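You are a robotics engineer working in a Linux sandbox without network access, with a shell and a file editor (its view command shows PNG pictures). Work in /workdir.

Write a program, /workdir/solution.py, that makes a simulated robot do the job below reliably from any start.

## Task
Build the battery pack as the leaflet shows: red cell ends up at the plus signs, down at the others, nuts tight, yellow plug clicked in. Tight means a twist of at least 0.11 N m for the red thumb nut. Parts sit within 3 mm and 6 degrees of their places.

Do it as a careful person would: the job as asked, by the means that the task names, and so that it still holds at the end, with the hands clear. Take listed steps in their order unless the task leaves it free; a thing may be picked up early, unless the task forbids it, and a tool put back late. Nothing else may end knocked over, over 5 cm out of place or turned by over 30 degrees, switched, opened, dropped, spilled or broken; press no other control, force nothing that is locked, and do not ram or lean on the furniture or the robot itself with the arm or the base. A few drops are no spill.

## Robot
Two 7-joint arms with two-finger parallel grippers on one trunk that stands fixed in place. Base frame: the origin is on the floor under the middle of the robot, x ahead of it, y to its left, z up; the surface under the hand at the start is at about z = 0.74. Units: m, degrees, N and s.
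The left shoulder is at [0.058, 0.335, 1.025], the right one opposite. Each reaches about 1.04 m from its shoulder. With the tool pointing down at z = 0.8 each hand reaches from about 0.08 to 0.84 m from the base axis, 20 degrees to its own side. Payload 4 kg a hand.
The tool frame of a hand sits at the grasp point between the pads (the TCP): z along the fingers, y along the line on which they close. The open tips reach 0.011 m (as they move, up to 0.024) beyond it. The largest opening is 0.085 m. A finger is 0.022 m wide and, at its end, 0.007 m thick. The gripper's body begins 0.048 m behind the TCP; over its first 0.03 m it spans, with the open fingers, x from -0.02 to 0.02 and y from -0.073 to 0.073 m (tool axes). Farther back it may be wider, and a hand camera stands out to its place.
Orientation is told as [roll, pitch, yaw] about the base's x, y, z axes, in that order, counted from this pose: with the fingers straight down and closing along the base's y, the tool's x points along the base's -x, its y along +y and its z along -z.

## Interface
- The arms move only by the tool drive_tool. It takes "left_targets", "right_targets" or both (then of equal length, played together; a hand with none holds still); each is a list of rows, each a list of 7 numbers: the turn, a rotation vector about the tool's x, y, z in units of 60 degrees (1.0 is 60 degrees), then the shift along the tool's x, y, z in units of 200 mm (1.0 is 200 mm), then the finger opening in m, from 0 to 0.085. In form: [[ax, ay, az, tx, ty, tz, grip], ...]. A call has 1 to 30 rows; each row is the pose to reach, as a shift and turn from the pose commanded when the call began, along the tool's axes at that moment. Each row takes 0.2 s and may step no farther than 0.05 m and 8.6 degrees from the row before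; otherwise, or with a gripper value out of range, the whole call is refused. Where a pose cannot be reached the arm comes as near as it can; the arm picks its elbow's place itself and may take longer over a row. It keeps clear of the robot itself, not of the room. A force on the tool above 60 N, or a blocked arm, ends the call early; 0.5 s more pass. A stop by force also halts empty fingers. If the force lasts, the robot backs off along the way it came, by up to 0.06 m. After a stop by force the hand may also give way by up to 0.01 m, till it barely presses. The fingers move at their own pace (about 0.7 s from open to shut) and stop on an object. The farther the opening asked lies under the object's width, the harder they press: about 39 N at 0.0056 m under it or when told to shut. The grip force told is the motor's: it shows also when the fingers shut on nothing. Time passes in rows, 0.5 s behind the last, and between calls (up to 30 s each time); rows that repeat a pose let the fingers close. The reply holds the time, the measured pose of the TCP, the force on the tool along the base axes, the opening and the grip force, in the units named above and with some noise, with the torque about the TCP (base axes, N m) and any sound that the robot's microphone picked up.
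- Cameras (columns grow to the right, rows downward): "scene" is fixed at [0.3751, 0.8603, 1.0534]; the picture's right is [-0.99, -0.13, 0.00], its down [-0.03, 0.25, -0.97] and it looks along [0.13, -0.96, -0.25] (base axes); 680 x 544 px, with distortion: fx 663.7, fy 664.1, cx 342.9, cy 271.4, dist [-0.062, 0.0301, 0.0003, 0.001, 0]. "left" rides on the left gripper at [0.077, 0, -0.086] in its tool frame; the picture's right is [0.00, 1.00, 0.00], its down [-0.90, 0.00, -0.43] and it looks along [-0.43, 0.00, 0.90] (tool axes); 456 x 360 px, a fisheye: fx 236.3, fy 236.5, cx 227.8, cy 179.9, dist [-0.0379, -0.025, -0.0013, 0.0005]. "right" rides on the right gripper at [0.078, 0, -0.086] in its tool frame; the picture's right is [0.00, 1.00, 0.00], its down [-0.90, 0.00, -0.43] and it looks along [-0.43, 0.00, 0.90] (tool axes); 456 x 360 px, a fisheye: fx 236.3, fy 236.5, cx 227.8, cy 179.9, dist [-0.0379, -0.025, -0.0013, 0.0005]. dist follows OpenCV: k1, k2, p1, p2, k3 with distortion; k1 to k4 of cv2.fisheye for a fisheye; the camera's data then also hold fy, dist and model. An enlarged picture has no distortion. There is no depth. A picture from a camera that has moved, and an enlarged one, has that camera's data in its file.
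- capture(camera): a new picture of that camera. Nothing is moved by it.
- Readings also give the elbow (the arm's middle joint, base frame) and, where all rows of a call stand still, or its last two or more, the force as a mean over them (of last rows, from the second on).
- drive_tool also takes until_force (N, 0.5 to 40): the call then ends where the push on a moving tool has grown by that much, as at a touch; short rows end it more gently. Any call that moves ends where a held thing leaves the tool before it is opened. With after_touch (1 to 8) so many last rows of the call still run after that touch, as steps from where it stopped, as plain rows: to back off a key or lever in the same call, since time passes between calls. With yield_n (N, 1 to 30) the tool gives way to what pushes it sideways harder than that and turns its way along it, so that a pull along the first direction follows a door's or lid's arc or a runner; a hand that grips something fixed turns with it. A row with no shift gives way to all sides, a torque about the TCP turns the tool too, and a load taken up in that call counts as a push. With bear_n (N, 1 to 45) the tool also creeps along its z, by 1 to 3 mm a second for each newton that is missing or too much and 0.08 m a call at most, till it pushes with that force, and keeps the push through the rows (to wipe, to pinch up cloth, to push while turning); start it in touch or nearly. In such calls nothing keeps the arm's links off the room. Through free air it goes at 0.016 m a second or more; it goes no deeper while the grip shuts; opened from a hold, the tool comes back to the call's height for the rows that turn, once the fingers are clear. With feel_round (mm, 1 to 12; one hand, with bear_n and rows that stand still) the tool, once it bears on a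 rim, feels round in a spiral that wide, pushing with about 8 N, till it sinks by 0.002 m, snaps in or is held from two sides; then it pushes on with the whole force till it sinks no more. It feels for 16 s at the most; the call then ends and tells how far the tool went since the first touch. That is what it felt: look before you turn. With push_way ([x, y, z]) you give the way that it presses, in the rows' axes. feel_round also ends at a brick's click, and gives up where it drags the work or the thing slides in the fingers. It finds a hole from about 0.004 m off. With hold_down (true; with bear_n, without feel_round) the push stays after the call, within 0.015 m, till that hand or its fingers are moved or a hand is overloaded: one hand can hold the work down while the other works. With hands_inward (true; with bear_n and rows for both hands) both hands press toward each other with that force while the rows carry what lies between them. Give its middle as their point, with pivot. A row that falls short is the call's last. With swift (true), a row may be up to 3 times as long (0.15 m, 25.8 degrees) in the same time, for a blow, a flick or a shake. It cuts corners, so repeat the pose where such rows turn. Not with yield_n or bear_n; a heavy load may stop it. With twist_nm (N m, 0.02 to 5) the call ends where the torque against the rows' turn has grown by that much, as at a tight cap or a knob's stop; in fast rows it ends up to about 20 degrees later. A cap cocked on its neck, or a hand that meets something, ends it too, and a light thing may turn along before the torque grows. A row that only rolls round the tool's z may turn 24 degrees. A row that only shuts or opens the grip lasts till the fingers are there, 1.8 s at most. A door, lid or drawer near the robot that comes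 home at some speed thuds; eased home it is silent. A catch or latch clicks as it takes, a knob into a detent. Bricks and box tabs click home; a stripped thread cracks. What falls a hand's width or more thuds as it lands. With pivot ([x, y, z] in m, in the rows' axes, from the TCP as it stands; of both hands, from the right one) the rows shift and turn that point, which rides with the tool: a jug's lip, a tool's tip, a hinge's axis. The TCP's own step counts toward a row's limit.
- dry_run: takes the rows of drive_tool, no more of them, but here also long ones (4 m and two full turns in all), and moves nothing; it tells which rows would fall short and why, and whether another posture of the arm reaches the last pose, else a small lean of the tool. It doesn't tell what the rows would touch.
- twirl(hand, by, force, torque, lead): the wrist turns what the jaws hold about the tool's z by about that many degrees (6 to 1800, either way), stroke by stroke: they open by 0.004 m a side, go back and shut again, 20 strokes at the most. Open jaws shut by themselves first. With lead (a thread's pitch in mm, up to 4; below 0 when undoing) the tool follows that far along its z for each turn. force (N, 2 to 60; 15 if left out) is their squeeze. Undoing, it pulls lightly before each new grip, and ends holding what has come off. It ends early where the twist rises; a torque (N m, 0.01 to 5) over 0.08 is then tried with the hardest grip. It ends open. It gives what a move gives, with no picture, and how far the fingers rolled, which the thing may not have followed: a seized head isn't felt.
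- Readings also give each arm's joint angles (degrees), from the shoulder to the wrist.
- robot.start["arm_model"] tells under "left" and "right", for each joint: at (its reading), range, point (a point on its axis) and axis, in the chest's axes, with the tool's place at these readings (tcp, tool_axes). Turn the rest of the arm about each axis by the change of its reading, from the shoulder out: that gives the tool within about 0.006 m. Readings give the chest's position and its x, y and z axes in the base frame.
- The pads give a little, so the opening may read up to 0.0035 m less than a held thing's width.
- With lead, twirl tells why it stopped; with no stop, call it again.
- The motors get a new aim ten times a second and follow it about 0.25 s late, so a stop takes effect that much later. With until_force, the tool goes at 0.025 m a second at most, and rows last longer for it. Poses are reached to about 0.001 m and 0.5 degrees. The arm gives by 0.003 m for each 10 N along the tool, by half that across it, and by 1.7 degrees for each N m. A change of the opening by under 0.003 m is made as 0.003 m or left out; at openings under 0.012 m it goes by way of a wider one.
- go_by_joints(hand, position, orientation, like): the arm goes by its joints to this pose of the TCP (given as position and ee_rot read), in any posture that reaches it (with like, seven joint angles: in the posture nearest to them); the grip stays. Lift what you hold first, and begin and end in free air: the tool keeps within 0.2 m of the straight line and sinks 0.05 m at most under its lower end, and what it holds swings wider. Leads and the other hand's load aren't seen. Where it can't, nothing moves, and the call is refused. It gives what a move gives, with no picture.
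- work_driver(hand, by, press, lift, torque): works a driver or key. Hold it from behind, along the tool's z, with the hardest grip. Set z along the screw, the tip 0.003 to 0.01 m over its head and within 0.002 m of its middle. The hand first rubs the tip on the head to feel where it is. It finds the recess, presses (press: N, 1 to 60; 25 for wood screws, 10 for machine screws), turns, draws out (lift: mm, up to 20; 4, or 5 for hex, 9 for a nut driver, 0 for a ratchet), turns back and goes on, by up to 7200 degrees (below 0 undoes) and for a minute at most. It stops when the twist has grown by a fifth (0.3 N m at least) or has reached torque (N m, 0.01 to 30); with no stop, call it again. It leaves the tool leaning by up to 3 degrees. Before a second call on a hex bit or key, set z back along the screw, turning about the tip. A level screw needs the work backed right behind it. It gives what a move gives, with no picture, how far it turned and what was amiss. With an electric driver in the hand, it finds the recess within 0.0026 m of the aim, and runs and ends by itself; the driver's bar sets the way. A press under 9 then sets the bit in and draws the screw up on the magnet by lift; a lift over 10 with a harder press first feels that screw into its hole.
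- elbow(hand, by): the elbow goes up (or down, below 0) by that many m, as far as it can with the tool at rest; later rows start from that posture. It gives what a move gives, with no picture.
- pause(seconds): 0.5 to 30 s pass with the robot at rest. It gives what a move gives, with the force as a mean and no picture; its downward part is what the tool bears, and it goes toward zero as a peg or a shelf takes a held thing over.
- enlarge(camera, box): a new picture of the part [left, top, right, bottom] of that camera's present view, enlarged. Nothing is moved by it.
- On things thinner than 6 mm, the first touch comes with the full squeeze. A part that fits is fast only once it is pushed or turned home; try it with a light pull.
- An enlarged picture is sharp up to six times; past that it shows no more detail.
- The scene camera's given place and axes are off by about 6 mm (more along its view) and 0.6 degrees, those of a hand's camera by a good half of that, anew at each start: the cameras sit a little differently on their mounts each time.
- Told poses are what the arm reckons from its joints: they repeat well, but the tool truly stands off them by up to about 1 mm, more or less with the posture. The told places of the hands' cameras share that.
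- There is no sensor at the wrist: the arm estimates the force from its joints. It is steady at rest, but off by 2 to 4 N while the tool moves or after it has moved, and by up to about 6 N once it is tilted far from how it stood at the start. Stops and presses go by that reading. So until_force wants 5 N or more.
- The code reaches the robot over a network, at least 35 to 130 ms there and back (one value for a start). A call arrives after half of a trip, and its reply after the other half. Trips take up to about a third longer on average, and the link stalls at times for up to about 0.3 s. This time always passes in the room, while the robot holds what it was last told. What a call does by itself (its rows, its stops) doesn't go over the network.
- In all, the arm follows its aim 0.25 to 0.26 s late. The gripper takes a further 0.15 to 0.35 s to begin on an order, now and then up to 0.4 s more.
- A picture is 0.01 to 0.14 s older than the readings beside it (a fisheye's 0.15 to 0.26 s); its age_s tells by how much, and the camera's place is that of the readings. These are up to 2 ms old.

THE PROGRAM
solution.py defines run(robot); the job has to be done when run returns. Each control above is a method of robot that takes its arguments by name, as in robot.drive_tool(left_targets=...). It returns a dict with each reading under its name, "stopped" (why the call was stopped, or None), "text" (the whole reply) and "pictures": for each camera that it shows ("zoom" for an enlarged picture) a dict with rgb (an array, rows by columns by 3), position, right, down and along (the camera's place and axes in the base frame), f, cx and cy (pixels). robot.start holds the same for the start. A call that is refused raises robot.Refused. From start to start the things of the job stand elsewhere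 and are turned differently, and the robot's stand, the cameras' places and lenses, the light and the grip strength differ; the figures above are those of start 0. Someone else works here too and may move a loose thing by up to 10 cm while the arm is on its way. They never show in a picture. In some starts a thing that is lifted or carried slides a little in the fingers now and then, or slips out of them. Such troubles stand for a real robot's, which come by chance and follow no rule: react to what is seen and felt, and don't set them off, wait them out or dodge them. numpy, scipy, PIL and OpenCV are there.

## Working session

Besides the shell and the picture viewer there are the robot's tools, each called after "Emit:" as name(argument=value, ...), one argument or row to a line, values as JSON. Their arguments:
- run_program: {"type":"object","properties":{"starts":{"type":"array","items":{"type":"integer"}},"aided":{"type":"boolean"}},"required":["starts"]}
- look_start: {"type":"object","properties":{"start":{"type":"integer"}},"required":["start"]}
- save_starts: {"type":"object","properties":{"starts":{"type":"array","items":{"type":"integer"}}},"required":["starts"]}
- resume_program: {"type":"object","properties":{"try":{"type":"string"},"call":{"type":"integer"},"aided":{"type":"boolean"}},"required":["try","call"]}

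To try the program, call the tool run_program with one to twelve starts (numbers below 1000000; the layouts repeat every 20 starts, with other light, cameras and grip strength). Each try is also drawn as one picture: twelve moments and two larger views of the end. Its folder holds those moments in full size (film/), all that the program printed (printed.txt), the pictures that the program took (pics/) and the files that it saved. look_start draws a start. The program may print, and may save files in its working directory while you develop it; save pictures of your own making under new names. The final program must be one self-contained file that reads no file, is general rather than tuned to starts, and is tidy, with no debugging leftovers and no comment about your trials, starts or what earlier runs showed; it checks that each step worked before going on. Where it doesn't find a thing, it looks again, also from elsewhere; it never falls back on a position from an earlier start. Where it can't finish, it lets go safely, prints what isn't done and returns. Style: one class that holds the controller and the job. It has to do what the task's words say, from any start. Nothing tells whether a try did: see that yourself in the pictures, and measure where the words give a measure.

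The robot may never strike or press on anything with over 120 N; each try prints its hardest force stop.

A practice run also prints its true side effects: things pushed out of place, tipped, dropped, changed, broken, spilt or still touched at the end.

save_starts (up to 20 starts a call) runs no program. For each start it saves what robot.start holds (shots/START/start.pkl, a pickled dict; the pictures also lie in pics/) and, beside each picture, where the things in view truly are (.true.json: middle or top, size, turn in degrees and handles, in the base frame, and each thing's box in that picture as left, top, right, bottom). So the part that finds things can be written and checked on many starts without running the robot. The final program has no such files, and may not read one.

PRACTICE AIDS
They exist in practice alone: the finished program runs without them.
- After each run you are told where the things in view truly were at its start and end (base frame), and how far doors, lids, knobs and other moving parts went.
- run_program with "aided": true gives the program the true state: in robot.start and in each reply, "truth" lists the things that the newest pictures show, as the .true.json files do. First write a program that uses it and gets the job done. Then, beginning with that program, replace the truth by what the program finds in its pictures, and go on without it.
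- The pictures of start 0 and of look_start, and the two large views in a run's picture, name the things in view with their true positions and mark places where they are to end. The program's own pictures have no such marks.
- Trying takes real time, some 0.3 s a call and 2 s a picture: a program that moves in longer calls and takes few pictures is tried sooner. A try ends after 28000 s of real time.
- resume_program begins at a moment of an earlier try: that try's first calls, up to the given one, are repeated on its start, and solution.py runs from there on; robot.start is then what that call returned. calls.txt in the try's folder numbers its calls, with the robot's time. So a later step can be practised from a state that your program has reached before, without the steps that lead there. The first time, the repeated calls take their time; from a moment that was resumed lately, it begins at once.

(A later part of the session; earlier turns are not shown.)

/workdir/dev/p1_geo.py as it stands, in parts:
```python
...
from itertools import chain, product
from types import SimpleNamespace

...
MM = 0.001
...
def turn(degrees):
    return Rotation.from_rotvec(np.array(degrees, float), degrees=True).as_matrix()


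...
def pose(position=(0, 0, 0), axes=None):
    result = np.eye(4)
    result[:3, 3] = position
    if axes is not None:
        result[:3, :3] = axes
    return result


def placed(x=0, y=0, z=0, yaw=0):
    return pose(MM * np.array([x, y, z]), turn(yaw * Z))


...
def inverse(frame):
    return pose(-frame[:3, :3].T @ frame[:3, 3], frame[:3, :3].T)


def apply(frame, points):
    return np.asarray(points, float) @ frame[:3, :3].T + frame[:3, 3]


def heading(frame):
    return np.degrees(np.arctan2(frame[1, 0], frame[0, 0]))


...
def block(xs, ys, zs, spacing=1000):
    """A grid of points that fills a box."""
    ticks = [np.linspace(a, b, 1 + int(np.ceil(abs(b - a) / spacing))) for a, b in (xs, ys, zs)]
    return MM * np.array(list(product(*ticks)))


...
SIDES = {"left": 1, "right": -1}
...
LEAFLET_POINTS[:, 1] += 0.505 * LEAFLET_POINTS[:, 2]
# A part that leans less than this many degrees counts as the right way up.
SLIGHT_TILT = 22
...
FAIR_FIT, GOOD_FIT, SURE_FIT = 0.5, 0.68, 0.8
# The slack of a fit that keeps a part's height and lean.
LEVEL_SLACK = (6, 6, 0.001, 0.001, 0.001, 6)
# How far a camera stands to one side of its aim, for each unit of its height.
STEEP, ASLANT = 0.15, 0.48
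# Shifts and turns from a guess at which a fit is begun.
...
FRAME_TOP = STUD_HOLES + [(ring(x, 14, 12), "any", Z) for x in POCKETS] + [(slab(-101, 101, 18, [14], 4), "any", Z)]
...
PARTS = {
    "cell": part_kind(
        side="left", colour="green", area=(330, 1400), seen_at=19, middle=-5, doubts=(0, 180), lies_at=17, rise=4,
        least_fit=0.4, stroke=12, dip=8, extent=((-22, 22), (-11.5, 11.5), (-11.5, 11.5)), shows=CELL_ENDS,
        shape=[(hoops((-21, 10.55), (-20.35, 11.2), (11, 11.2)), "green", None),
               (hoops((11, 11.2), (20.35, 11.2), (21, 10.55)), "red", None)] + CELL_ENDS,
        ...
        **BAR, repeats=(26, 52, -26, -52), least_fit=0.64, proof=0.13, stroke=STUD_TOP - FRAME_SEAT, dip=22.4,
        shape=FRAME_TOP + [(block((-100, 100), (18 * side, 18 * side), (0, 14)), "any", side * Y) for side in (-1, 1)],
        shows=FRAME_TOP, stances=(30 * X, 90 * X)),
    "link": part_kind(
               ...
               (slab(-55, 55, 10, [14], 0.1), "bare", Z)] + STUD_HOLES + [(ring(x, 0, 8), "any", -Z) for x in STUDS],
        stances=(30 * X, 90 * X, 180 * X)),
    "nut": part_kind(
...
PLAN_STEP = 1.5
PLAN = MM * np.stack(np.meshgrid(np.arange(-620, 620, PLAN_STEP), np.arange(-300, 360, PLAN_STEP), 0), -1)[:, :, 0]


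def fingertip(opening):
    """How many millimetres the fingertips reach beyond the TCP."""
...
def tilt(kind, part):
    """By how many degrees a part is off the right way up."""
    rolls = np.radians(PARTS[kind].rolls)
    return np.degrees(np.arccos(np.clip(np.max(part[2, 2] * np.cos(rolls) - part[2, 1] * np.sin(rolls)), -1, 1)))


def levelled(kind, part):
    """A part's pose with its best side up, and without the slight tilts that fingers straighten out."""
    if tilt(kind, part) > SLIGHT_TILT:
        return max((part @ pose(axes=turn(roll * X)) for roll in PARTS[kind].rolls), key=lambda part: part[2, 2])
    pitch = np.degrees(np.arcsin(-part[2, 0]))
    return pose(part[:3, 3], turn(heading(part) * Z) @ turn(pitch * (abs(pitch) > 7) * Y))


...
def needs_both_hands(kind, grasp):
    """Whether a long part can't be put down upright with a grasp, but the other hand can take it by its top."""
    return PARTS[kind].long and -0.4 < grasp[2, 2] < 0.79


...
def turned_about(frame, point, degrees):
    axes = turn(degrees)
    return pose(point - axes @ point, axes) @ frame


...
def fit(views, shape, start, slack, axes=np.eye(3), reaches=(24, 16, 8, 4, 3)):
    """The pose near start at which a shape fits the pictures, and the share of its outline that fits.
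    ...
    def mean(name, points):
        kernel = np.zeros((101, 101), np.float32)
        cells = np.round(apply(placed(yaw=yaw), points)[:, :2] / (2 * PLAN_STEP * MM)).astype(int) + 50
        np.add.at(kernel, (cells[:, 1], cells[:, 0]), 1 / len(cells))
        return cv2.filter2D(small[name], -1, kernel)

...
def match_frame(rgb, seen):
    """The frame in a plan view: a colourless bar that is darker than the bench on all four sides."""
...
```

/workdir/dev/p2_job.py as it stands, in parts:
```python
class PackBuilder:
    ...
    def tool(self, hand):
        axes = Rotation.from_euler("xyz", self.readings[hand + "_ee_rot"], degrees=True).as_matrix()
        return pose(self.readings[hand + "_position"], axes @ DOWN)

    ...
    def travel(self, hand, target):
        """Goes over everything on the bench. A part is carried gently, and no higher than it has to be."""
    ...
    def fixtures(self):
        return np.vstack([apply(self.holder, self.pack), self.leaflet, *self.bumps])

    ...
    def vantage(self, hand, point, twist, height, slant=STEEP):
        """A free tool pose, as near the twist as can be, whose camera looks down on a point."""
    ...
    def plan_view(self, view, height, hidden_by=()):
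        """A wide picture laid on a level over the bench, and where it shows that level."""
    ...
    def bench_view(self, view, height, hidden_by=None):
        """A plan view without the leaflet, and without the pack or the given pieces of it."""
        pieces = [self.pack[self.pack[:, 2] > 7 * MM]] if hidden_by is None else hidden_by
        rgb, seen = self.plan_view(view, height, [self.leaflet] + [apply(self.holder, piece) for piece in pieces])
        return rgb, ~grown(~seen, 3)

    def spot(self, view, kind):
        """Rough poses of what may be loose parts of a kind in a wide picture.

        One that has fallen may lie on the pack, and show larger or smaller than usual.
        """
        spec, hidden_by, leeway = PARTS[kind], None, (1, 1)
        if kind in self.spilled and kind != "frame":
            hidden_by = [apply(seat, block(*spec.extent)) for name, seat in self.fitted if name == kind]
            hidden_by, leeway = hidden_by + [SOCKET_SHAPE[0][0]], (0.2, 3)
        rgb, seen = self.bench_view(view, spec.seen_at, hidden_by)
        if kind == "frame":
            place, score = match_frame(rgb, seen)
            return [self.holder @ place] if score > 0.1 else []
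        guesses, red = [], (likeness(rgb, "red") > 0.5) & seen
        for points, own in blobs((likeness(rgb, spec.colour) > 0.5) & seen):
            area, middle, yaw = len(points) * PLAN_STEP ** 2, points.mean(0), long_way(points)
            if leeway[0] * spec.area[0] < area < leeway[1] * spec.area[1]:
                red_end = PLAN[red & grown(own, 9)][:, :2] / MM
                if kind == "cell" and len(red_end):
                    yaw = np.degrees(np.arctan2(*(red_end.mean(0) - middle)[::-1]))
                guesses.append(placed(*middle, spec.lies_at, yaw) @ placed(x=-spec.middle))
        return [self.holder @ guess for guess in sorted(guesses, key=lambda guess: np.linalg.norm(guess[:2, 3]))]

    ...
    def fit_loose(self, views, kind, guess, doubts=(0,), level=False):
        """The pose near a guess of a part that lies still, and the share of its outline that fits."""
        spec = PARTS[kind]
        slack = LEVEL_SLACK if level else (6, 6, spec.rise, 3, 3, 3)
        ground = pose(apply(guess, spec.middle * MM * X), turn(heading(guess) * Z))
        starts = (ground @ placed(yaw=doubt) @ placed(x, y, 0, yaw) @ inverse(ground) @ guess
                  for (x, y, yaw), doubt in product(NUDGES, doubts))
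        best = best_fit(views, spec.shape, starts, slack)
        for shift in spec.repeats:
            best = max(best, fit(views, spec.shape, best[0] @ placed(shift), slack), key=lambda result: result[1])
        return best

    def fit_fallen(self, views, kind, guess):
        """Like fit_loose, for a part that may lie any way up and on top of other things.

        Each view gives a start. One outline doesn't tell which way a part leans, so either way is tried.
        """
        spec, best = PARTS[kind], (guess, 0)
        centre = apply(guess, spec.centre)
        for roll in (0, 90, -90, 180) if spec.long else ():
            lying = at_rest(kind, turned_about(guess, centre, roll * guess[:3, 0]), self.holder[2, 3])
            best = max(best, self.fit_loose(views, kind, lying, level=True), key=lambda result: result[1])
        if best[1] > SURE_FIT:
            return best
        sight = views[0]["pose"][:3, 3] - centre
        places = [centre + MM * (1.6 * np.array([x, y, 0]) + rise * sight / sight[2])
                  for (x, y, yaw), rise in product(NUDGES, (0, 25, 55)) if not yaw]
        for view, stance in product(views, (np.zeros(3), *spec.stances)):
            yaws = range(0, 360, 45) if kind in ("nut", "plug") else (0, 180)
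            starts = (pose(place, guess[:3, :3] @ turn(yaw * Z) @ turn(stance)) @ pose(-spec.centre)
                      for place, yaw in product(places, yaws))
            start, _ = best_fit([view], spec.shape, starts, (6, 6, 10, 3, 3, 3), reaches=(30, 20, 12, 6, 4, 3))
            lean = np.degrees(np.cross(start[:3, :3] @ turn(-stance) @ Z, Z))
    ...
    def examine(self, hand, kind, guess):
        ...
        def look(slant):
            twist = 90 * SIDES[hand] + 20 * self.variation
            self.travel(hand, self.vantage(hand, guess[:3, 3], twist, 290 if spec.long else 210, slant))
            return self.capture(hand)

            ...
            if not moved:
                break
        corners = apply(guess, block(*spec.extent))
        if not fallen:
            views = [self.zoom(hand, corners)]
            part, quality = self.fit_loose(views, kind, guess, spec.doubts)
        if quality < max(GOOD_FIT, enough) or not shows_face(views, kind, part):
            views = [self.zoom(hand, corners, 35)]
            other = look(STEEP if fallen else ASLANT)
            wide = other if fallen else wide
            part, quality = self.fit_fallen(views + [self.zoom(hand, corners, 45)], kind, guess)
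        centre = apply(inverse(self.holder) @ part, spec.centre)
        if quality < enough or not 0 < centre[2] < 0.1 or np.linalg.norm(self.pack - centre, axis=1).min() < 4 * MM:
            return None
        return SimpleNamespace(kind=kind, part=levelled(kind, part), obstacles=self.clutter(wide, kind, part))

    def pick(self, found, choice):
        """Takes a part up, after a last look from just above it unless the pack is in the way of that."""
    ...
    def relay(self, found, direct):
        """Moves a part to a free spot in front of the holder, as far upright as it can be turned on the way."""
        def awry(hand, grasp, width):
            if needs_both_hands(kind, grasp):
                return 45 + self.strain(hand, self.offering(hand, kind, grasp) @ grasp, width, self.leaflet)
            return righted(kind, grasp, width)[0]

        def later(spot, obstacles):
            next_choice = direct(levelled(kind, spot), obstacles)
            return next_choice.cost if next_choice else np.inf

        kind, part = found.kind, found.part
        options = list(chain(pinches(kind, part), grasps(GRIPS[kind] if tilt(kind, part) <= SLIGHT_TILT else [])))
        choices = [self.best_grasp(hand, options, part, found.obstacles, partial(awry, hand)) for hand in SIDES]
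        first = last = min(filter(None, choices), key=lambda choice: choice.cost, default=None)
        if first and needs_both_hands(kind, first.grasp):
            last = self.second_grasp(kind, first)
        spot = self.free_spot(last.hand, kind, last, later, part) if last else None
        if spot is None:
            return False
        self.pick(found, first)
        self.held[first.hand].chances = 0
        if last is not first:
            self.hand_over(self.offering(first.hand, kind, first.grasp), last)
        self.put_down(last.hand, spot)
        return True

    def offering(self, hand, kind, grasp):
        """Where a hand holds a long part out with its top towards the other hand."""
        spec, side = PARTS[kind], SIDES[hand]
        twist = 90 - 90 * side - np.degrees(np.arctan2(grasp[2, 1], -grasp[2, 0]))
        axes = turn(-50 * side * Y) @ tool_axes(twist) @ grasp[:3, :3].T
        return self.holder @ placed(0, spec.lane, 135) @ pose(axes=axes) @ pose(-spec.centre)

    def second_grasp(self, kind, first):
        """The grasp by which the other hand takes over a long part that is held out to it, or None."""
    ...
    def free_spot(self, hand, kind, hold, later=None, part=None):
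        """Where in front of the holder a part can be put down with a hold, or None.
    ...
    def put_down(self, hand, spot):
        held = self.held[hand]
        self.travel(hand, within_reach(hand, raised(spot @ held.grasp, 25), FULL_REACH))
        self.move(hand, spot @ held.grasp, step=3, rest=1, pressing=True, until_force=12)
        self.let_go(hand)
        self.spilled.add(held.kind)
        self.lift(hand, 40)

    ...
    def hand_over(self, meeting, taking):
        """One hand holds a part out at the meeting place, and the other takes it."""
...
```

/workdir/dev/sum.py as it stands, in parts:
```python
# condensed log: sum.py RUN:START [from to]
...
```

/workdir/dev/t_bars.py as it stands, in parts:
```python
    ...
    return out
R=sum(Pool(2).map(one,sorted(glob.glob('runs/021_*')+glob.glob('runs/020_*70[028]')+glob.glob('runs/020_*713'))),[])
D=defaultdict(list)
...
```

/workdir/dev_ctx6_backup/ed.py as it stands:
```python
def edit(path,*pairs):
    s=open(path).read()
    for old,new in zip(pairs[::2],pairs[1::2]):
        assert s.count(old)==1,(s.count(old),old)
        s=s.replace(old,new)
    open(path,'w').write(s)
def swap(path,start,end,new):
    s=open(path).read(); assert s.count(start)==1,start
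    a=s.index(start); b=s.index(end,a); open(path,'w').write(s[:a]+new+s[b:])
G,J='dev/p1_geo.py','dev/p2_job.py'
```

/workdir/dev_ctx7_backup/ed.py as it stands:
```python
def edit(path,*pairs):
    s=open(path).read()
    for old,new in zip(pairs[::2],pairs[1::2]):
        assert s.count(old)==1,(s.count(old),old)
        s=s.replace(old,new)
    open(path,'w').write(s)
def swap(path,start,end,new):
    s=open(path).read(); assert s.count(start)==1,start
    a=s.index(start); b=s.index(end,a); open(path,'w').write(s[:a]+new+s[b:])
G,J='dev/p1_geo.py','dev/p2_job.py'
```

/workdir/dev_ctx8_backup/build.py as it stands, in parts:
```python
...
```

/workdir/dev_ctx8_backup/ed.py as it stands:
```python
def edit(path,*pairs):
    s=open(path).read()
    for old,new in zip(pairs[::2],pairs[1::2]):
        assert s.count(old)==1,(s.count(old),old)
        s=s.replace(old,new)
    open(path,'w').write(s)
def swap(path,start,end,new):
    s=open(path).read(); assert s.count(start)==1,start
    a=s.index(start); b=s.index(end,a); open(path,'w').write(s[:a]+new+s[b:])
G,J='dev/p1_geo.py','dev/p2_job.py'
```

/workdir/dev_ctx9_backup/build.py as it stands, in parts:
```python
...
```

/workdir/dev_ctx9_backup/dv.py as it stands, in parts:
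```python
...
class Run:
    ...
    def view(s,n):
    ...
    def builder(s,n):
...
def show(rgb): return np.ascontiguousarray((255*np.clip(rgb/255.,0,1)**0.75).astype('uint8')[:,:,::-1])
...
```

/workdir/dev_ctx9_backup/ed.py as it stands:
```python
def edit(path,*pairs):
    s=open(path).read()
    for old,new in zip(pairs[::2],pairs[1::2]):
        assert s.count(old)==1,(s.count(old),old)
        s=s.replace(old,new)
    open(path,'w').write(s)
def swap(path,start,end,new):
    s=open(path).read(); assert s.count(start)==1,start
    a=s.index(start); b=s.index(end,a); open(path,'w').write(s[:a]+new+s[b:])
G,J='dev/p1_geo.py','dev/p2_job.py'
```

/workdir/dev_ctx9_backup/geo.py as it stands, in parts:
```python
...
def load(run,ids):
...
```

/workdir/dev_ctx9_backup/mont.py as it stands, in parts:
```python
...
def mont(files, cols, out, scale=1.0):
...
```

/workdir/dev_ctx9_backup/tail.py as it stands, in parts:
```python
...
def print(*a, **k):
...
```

View /workdir/dev/m.png

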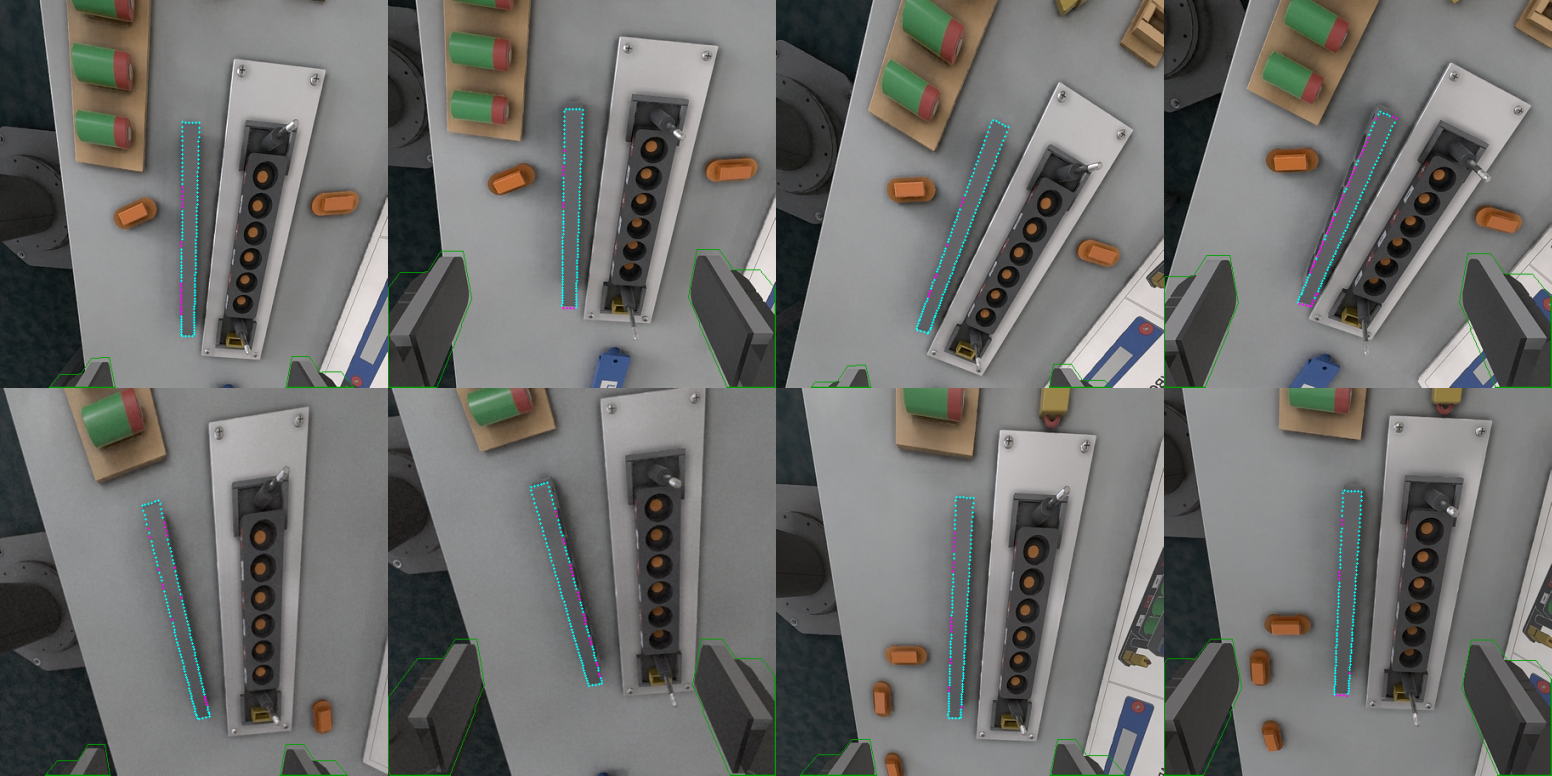

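```bash
cd /workdir && export OMP_NUM_THREADS=1 && python3 - <<'E'
import sys; sys.path.insert(0,'dev')
from ed import *
edit(J,'''            best = max(best, self.fit_loose(views, kind, lying, level=True), key=lambda result: result[1])
''','''            for across in range(-20, 21, 4):
                start = pose(across * MM * guess[:3, 1]) @ lying
                best = max(best, fit(views, spec.shape, start, LEVEL_SLACK, reaches=(9, 9, 6, 4, 3)), key=QUALITY)
''')
s=open(J).read().replace('key=lambda result: result[1]','key=QUALITY'); open(J,'w').write(s)
s=open(G).read().replace('key=lambda result: result[1]','key=QUALITY'); open(G,'w').write(s)
edit(G,'''from types import SimpleNamespace''','''from operator import itemgetter
from types import SimpleNamespace''',
'''# The slack of a fit that keeps''','''QUALITY = itemgetter(1)
# The slack of a fit that keeps''',
'''        shape=FRAME_TOP + [(block((-100, 100), (18 * side, 18 * side), (0, 14)), "any", side * Y) for side in (-1, 1)],
        shows=FRAME_TOP, stances=(30 * X, 90 * X)),''','''        shape=FRAME_TOP + [(points - 14 * MM * Z, look, -Z) for points, look, _ in FRAME_TOP]
        + [(block((-100, 100), (18 * side, 18 * side), (0, 14)), "any", side * Y) for side in (-1, 1)],
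        shows=FRAME_TOP, rolls=(0, 180), stances=(30 * X, 60 * X)),''',
'''        stances=(30 * X, 90 * X, 180 * X)),''','''        stances=(30 * X, 60 * X, 120 * X, 150 * X, 180 * X)),''',
'''    if tilt(kind, part) > SLIGHT_TILT:
        return max((part @ pose(axes=turn(roll * X)) for roll in PARTS[kind].rolls), key=lambda part: part[2, 2])
''','''    part = max((part @ turned_about(np.eye(4), PARTS[kind].centre, roll * X) for roll in PARTS[kind].rolls),
               key=lambda part: part[2, 2])
    if tilt(kind, part) > SLIGHT_TILT:
        return part
''')
E
time python3 dev/t_fr.py '022_start90[069],022_start917' frame > /tmp/fr.txt; grep -v "c-\?[2-9][0-9][0-9]," /tmp/fr.txt | cut -d' ' -f1,2,4-7 | paste - - ; echo; grep "c-\?[2-9][0-9][0-9]," /tmp/fr.txt | sort -k4 -r | head -4; n=$(grep -n "UPSET cover" runs/022_start909/log.txt | cut -d: -f1); python3 dev/sum.py 022:909 $((n-1)) $((n+330))
```

```text
900 94 q0.88 t90 low0 c4,-66,18	900 117 q0.78 t90 low0 c3,-60,18
900 154 q0.83 t90 low0 c4,-66,18	900 179 q0.90 t90 low0 c3,-66,18
900 204 q0.88 t90 low0 c4,-67,18	900 227 q0.89 t90 low0 c3,-66,18
900 238 q0.87 t90 low0 c3,-66,18	900 257 q0.88 t90 low0 c3,-66,18
906 93 q0.82 t71 low64 c9,-68,143	906 132 q0.81 t90 low0 c18,-80,18
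906 166 q0.85 t90 low0 c21,-79,18	906 177 q0.86 t90 low0 c18,-79,18
906 198 q0.75 t90 low-0 c4,-81,18	906 218 q0.70 t90 low0 c2,-81,18
906 238 q0.82 t90 low0 c23,-78,18	909 95 q0.86 t90 low0 c1,-68,18
909 129 q0.83 t90 low0 c0,-68,18	909 177 q0.86 t90 low0 c1,-68,18
909 204 q0.81 t90 low0 c1,-76,18	909 229 q0.87 t90 low0 c2,-75,18
909 252 q0.57 t90 low0 c7,-48,18	909 263 q0.57 t90 low0 c9,-47,18
917 94 q0.90 t90 low-0 c3,-67,18	917 133 q0.77 t90 low-0 c2,-54,18
917 172 q0.78 t90 low-0 c4,-48,18	917 198 q0.88 t90 low0 c3,-68,18
917 221 q0.84 t90 low-0 c2,-67,18	917 249 q0.84 t90 low0 c3,-68,18
917 260 q0.85 t90 low0 c3,-68,18	917 279 q0.88 t90 low0 c2,-67,18

909 272 0.36 q0.73 t0 low0 c273,-18,7 32,44,76
900 247 0.52 q0.72 t64 low-31 c303,7,-7 37,57,101
900 126 0.37 q0.72 t0 low-0 c298,-1,7 40,62,108
909 242 0.56 q0.71 t53 low49 c-489,56,68 58,56,54
674 UPSET cover 180 [210 -95 14 | 180 -8 -0]
675 PICK cover [662 -303 739 | 0 0 78] right cost 26 [-16 0 29 | -62 0 169]
   pick 301 0.87 [662 -302 740 | -0 0 78]
   grip 36.0
   measure 310 0.86 [611 -13 875 | 75 66 -74]
   hand_ov 315 0.86 [612 -12 876 | 75 65 -75]
   grip 36.0
707    TRUE blue pack cover [211. -95.   7.] yaw 175 tilt 180 [1, 1]
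708 === STEP cover [0 0 58 | 0 0 0] after call 330 t 720 cpu 162
   examine 337 0.56 [593 -233 737 | 2 -2 78]
    ff 338 0.81 [594 -231 754 | -113 140 -1]
751    TRUE blue pack cover [211. -95.   7.] yaw 175 tilt 180 [1, 1]
   examine 349 0.56 [594 -233 736 | 2 -2 78]
    ff 350 0.81 [594 -231 753 | 140 113 0]
792    TRUE blue pack cover [211. -95.   7.] yaw 175 tilt 180 [1, 1]
   examine 363 0.51 [593 -233 736 | 5 -1 78]
    ff 364 0.81 [594 -231 754 | -113 140 0]
835    TRUE blue pack cover [211. -95.   7.] yaw 175 tilt 180 [1, 1]
   examine 378 0.56 [594 -230 738 | -1 0 78]
    ff 379 0.92 [594 -230 755 | 139 111 2]
880    TRUE blue pack cover [211. -95.   7.] yaw 175 tilt 180 [1, 1]
886 ! no cover was found that can be picked up.
   examine 397 0.57 [593 -233 737 | 3 -2 78]
    ff 398 0.88 [594 -231 754 | 139 112 3]
928    TRUE blue pack cover [211. -95.   7.] yaw 175 tilt 180 [1, 1]
   examine 409 0.56 [594 -233 735 | 3 -3 78]
    ff 410 0.85 [594 -231 754 | -112 139 -2]
969    TRUE blue pack cover [211. -95.   7.] yaw 175 tilt 180 [1, 1]
   examine 426 0.55 [594 -231 739 | 1 -1 78]
real	3m17.440s
user	6m22.180s
sys	0m1.059s
```

```bash
cd /workdir && n=$(grep -n "was blocked" runs/022_start904/log.txt | head -1 | cut -d: -f1); sed -n "$((n-22)),$((n+6))p" runs/022_start904/log.txt | grep -v "settled\|fit_loose" | sed 's/ T \[[^]]*\]//' | cut -c1-190; echo; n=$(grep -n "at its limit" runs/022_start917/log.txt | head -1 | cut -d: -f1); sed -n "$((n-6)),$((n+5))p" runs/022_start917/log.txt | grep -v "settled\|fit_loose" | sed 's/ T \[[^]]*\]//' | cut -c1-330
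```

```text
   fit fit_fallen frame [217] x30 q 0.66 [381.96 -75.23 751.04 | 27.4 10.7 86.6] d [-2.78 -2.29 12.32 | -15.7 -82.0 -157.6]
   fit fit_fallen frame [217, 220] x1 q 0.50 [383.05 -77.06 746.10 | 20.6 14.3 85.1] d [-2.58 -3.01 -3.64 | -2.2 6.1 -3.1]
   fit fit_fallen frame [217, 220] x1 q 0.53 [383.04 -77.69 748.31 | 17.4 16.9 84.2] d [-1.30 -3.04 -1.62 | -7.9 0.5 -0.4]
   fit fit_fallen frame [217, 220] x1 q 0.48 [383.95 -77.75 749.37 | 13.2 17.0 83.8] d [0.10 -3.99 -0.01 | -15.7 -6.2 2.3]
   fit fit_fallen frame [217] x1 q 0.81 [386.37 -85.01 791.25 | 75.4 -32.8 -94.4] d [6.48 43.67 6.23 | -22.6 11.2 -28.7]
   fit fit_fallen frame [217, 220] x1 q 0.51 [387.63 -87.72 784.78 | 71.2 -39.3 -91.8] d [5.59 -3.47 -2.74 | 1.5 -3.2 5.9]
   fit fit_fallen frame [217, 220] x1 q 0.42 [384.81 -83.24 783.92 | 59.6 -51.0 -76.6] d [-2.19 -9.53 1.57 | -17.0 -1.8 -2.3]
   fit fit_fallen frame [217, 220] x1 q 0.43 [385.99 -88.33 792.37 | 53.5 -88.1 -45.6] d [1.48 -3.79 1.85 | -10.7 -5.1 2.1]
   fit fit_fallen frame [220] x30 q 0.58 [400.45 -78.04 777.94 | -2.4 11.1 -93.5] d [-1.91 14.04 37.36 | -8.8 5.0 2.3]
   fit fit_fallen frame [217, 220] x1 q 0.48 [404.32 -82.35 757.41 | -19.6 11.6 -99.3] d [5.84 7.17 -19.23 | -10.2 -10.2 -7.8]
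   fit fit_fallen frame [217, 220] x1 q 0.50 [395.82 -82.18 778.90 | -11.2 17.0 -93.7] d [3.81 -5.40 1.07 | -17.8 3.0 -0.9]
   fit fit_fallen frame [217, 220] x1 q 0.44 [395.89 -82.89 777.46 | -16.7 15.2 -95.7] d [3.88 -6.36 0.13 | -28.7 3.2 -2.0]
   fit fit_fallen frame [220] x30 q 0.70 [356.32 -56.25 848.63 | 54.4 19.3 97.7] d [-18.98 22.71 110.57 | -33.6 -102.1 -126.7]
   fit fit_fallen frame [217, 220] x1 q 0.48 [358.44 -55.09 844.53 | 55.8 16.3 100.0] d [-0.85 -4.48 -1.33 | -0.8 -1.2 3.2]
   fit fit_fallen frame [217, 220] x1 q 0.42 [357.80 -58.47 845.23 | 32.7 27.6 97.3] d [-0.19 -0.81 -1.65 | 6.6 -3.9 3.8]
   fit fit_fallen frame [217, 220] x1 q 0.42 [361.17 -62.70 847.59 | -5.6 29.3 89.4] d [-2.25 -1.21 0.14 | 0.4 -1.4 -0.7]
   fit fit_fallen frame [220] x30 q 0.73 [377.93 -75.96 827.23 | 73.0 -70.0 -76.2] d [-1.63 79.65 15.58 | 0.9 2.1 -6.4]
   fit fit_fallen frame [217, 220] x1 q 0.69 [389.64 -77.60 831.38 | 99.2 -101.8 -52.1] d [0.40 4.00 -11.87 | 40.2 -0.1 0.6]
   fit fit_fallen frame [217, 220] x1 q 0.77 [389.61 -79.17 833.60 | 100.8 -104.0 -49.2] d [2.42 6.50 -11.87 | 44.2 -2.2 -4.9]
   fit fit_fallen frame [217, 220] x1 q 0.57 [368.01 -78.37 822.64 | 40.6 -46.9 -85.2] d [2.57 -4.82 9.65 | -33.2 0.7 -4.3]
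221 t414 travel<search<fetch r 13 [ 375.4 -395.3 1024.7] [0.1, -0.1, -89.8] F [1.0, -0.1, -1.0] o85.1 J(-32 5 -22 106 2 69 100) 
   spot frame 222 ['[774.52 -345.49 740.58 | 0.0 -0.0 -12.0]']
223 t420 travel<look<examine<search<fetch r 19 [ 706.7 -422.8  952.6] [2.5, -2.1, -46.2] F [-5.5, -1.2, 0.1] o85.1 J(-16 52 -21 45 16 82 135) ['stops so far: 1', 'stopped in row 18 (right ha
PRINT Trouble: the right arm was stopped in row 18 (right hand): the arm was blocked (hand on something outside); the commanded pose is now the measured one.
224 t424 travel<search<fetch r 22 [ 397.9   21.6 1028.1] [-1.2, -0.4, -91.0] F [-0.4, -1.5, -0.9] o85.1 J(29 29 -29 75 13 80 32) ['stops so far: 1']
   spot frame 225 ['[387.54 -66.54 740.58 | 0.0 0.0 -96.0]']
226 t428 travel<look<examine<search<fetch r 9 [366.9 -91.  943.8] [-0.3, 0.1, -129.8] F [0.3, -0.2, -0.1] o85.1 J(22 19 -20 105 7 57 5) ['stops so far: 1']
   spot frame 227 ['[385.97 -81.46 740.58 | 0.0 0.0 -96.0]']
   fit examine frame [228] x7 q 0.53 [388.84 -83.11 743.26 | 9.2 -0.6 -96.2] d [1.34 3.03 2.68 | 5.9 5.7 -0.4]

310 t622 settle<close_on<pick<upset<complet r 2 [ 671.3 -420.8  788.4] [0.1, 40.1, 179.1] F [-0.6, 0.1, -0.1] o46.5 J(-23 48 -16 111 -6 -17 22) 
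311 t624 close_on<pick<upset<complete r 6 [ 671.  -420.5  767.9] [0.1, 40.1, 179.1] F [-0.8, -0.8, 0.0] o46.5 J(-23 50 -16 111 -5 -20 22) 
312 t625 set_fingers<take_hold<close_on<pic r 1 [ 670.9 -420.4  767.9] [0.1, 40.1, 179.1] F [-0.7, -0.8, -0.1] o36.0 J(-23 50 -16 111 -5 -20 22) 
313 t627 lift<pick<upset<complete r 4 [ 670.4 -420.4  793.4] [0.1, 40.1, 179.1] F [-0.2, 0.9, -2.0] o36.0 J(-23 47 -16 112 -6 -17 21) 
314 t630 travel<hand_over<upset<complete r 30 [ 483.5 -413.9  806.5] [0.1, 40.0, 179.1] F [0.0, 0.3, -0.2] o36.0 J(-40 42 -27 145 -4 -41 28) ['right hand out of reach, approached as far as the arm can: row 11 (row 11: joint 4 at its end (1 is at the shoulder); short by 0.015 m and 0.0 degrees)']
PRINT upset failed RuntimeError('the right arm is at its limit')
315 t631 travel<park r 22 [ 482.3 -414.3  806.7] [0.0, 40.0, 179.1] F [-0.3, -0.2, -0.4] o36.0 J(-46 45 -36 145 -12 -42 38) ['right hand out of reach, approached as far as the arm can: row 1 (row 1: joint 4 at its end (1 is at the shoulder); short by 0.014 m and 0.0 degrees)']
PRINT Trouble: the right arm is at its limit.
316 t637 unwind<recover r 0 [ 380.1 -430.2 1000.1] [-0.1, 0.1, -120.1] F [0.3, 1.0, 0.1] o36.0 J(-40 8 -26 107 4 65 73) 
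317 t643 travel<free_spot<set_aside<recover r 27 [531.2 -81.  982.4] [-0.2, -0.1, -0.1] F [-0.6, 0.0, -0.3] o36.0 J(3 42 -51 71 32 81 129) 
319 t650 travel<put_down<set_aside<recover r 26 [ 481.1 -336.7  793.3] [0.0, 39.7, -92.0] F [0.5, -0.7, 0.2] o36.0 J(-54 58 -44 103 -1 44 110) 
```

```bash
cd /workdir && export OMP_NUM_THREADS=1 && cat > dev/t_ext.py <<'E'
import sys,json; sys.path.insert(0,'dev')
from dv import *
P={}
for k in range(20):
    T={}
    for f in glob.glob('shots/%d/pics/*.true.json'%k):
        j=json.load(open(f)); j=j if isinstance(j,list) else j.get('things',j)
        for t in j: T[(t['name'],tuple(t['centre']))]=t
    H=[t for t in T.values() if t['name']=='cell holder']
    if not H: print(k,'no holder'); continue
    H=pose(H[0]['centre'],turn(H[0]['yaw']*Z))@placed(-12)
    for t in T.values(): P.setdefault(t['name'],[]).append(np.r_[apply(inverse(H),t['centre'])[:2]/MM,(np.array(t['centre'])-H[:3,3])[:2]/MM])
for n,v in P.items(): v=np.array(v); print(n[:20].ljust(20),len(v),v.min(0).round(),v.max(0).round())
r=Run('022:904'); ims=[show(r.view(222)['rgb'])]+[cv2.resize(cv2.imread(f),(456,360)) for f in sorted(glob.glob('runs/022_start904/film/*.png'))[6:8]]+[cv2.resize(cv2.imread(glob.glob('shots/4/pics/*scene.png')[0]),(456,360))]
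mont(ims,4,'dev/m.png',0.9)
E
python3 dev/t_ext.py
```

```text
0 no holder
1 no holder
2 no holder
3 no holder
5 no holder
11 no holder
12 no holder
16 no holder
19 no holder
green cell           66 [-386. -149. -186.   75.] [-64. -73. -60. 384.]
grey cell frame      11 [  47. -159. -185. -367.] [369. -49. -61. -39.]
copper link          32 [-161. -159. -166. -394.] [382. 200. 218. 151.]
blue pack cover      11 [ 252.  -96. -121. -384.] [ 381.  113.  102. -257.]
red thumb nut        22 [-466.  -60.  -95.  205.] [-199.  153.  180.  461.]
yellow arming plug   11 [-262.  -49.  -69.  163.] [-162.   81.  100.  265.]
plug rest            3 [-210.    8.  -10.  208.] [-210.   10.   32.  210.]
cell holder          11 [ 12.  -0.  -1. -12.] [ 12.   0.   1. -12.]
cell board           5 [-284. -135. -158.  216.] [-224. -107.  -83.  271.]
leaflet              4 [ -2. 200. 198. -63.] [ 56. 234. 234.  -6.]
```

View /workdir/dev/m.png

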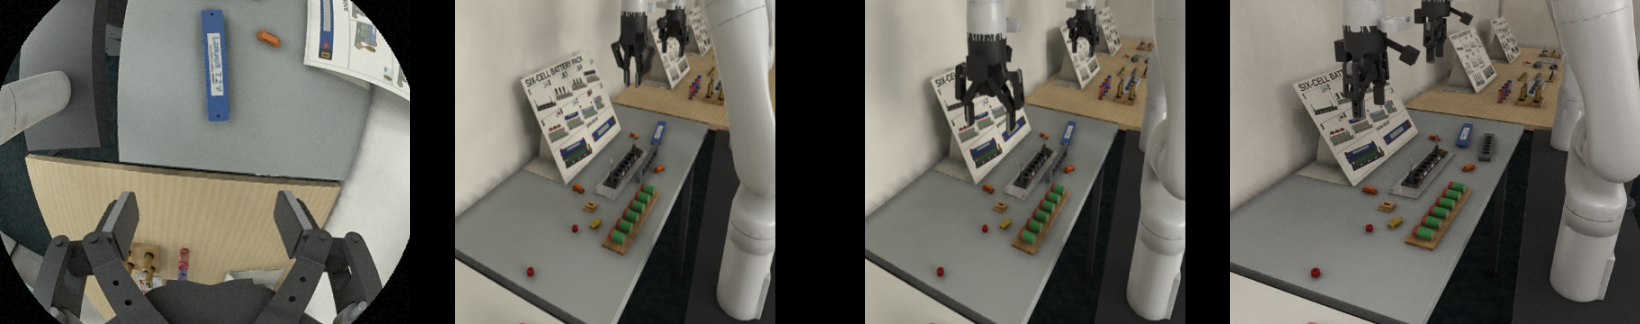

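```bash
cd /workdir && export OMP_NUM_THREADS=1 && python3 - <<'E'
import sys; sys.path.insert(0,'dev')
from ed import *
edit(G,'''# A part that leans less than''','''WALL_POINTS = block((-640, 640), (310, 310), (0, 500), 20)
# A part that leans less than''',
''' 0), -1)[:, :, 0]
''',''' 0), -1)[:, :, 0]
# Parts are looked for between the neighbouring benches and short of the wall.
WORK_AREA = (np.abs(PLAN[..., 0]) < 497 * MM) & (PLAN[..., 1] < 285 * MM)
''',
'STEEP, ASLANT = 0.15, 0.48','STEEP, ASLANT, BROADSIDE = 0.15, 0.48, 0.62')
edit(J,'''        return np.vstack([apply(self.holder, self.pack), self.leaflet, *self.bumps])''',
'''        return np.vstack([apply(self.holder, self.pack), apply(self.holder, WALL_POINTS), self.leaflet, *self.bumps])''',
'''        rgb, seen = self.bench_view(view, spec.seen_at, hidden_by)
''','''        rgb, seen = self.bench_view(view, spec.seen_at, hidden_by)
        seen &= WORK_AREA
''',
'''        if best[1] > SURE_FIT:
            return best
''','''        if best[1] > FAIR_FIT:
            best = max(best, self.fit_loose(views, kind, best[0], level=True), key=QUALITY)
        if best[1] > SURE_FIT:
            return best
''',
'''            twist = 90 * SIDES[hand] + 20 * self.variation
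            self.travel(hand, self.vantage(hand, guess[:3, 3], twist, 290 if spec.long else 210, slant))
''','''            twist = heading(guess) % 180 - 90 if slant == BROADSIDE else 90 * SIDES[hand] + 20 * self.variation
            self.travel(hand, self.vantage(hand, guess[:3, 3], twist, 290 if spec.long else 210, slant))
''',
'''            other = look(STEEP if fallen else ASLANT)''','''            other = look(STEEP if fallen else BROADSIDE if spec.long else ASLANT)''')
swap(J,'''        first = last = min(filter''','''    def offering(''','''        for first in sorted(filter(None, choices), key=lambda choice: choice.cost):
            last = self.second_grasp(kind, first) if needs_both_hands(kind, first.grasp) else first
            spot = self.free_spot(last.hand, kind, last, later, part) if last else None
            if spot is not None:
                self.pick(found, first)
                self.held[first.hand].chances = 0
                if last is not first:
                    self.hand_over(self.offering(first.hand, kind, first.grasp), last)
                self.put_down(last.hand, spot)
                return True
        return False

''')
E
cat > dev/t_area.py <<'E'
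import sys; sys.path.insert(0,'dev')
from dv import *
ims=[]; done=set()
for d in sorted(glob.glob('runs/021_*')+glob.glob('runs/018_*')+glob.glob('runs/019_*')+glob.glob('runs/014_*'),reverse=True):
    k=int(d[14:])%20
    if k in done: continue
    r=Run(d[5:8]+':'+d[14:])
    if len(r.states)<12: continue
    done.add(k); acc=np.zeros(PLAN.shape,'float32')
    for n,v in r.views.items():
        if v.get('model')=='fisheye' and n>min(r.states) and v['position'][2]>1.08:
            rgb,seen=r.builder(n).plan_view(r.view(n),0); acc[seen]=rgb[seen]
    im=show(acc); cv2.drawContours(im,cv2.findContours(WORK_AREA.astype('uint8'),cv2.RETR_LIST,cv2.CHAIN_APPROX_SIMPLE)[0],-1,(0,255,0),2); im[int(610/1.5):int(610/1.5)+2]=(0,0,255)
    im=im[::-1].copy(); cv2.putText(im,str(k),(380,40),0,1.3,(0,255,255),2); ims.append((k,im))
mont([i for k,i in sorted(ims,key=lambda x:x[0])],4,'dev/m.png',0.46)
E
python3 dev/t_area.py
```

```text
(no output)
```

View /workdir/dev/m.png

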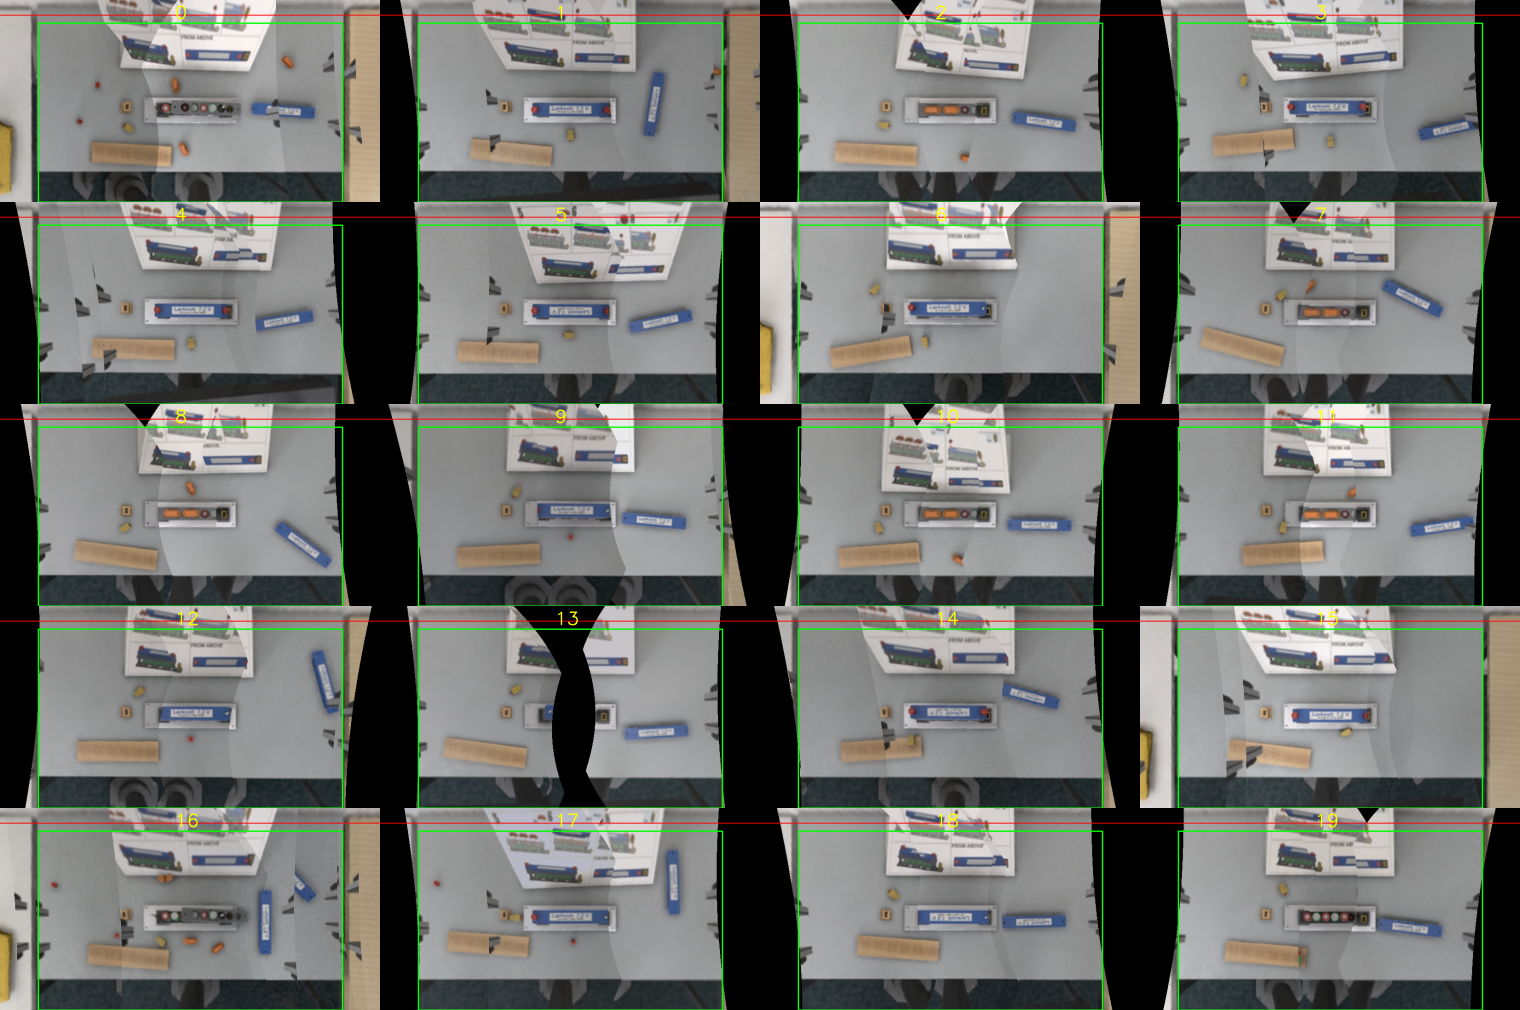

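```bash
cd /workdir && export OMP_NUM_THREADS=1 && python3 - <<'E'
import sys; sys.path.insert(0,'dev')
from ed import *
edit(J,'''        seen &= WORK_AREA
''','','place, score = match_frame(rgb, seen)','place, score = match_frame(rgb, seen & WORK_AREA)',
'''leeway[1] * spec.area[1]:''','''leeway[1] * spec.area[1] and WORK_AREA[own].mean() > 0.4:''')
E
python3 dev/build.py && python3 dev/fake.py 2 0.1 2>&1 | tail -2; python3 dev/build.py exp=turn
```

```text
The pack is built.
seed 1 calls 800 rows 4756 x 0.477 cpu 17
```

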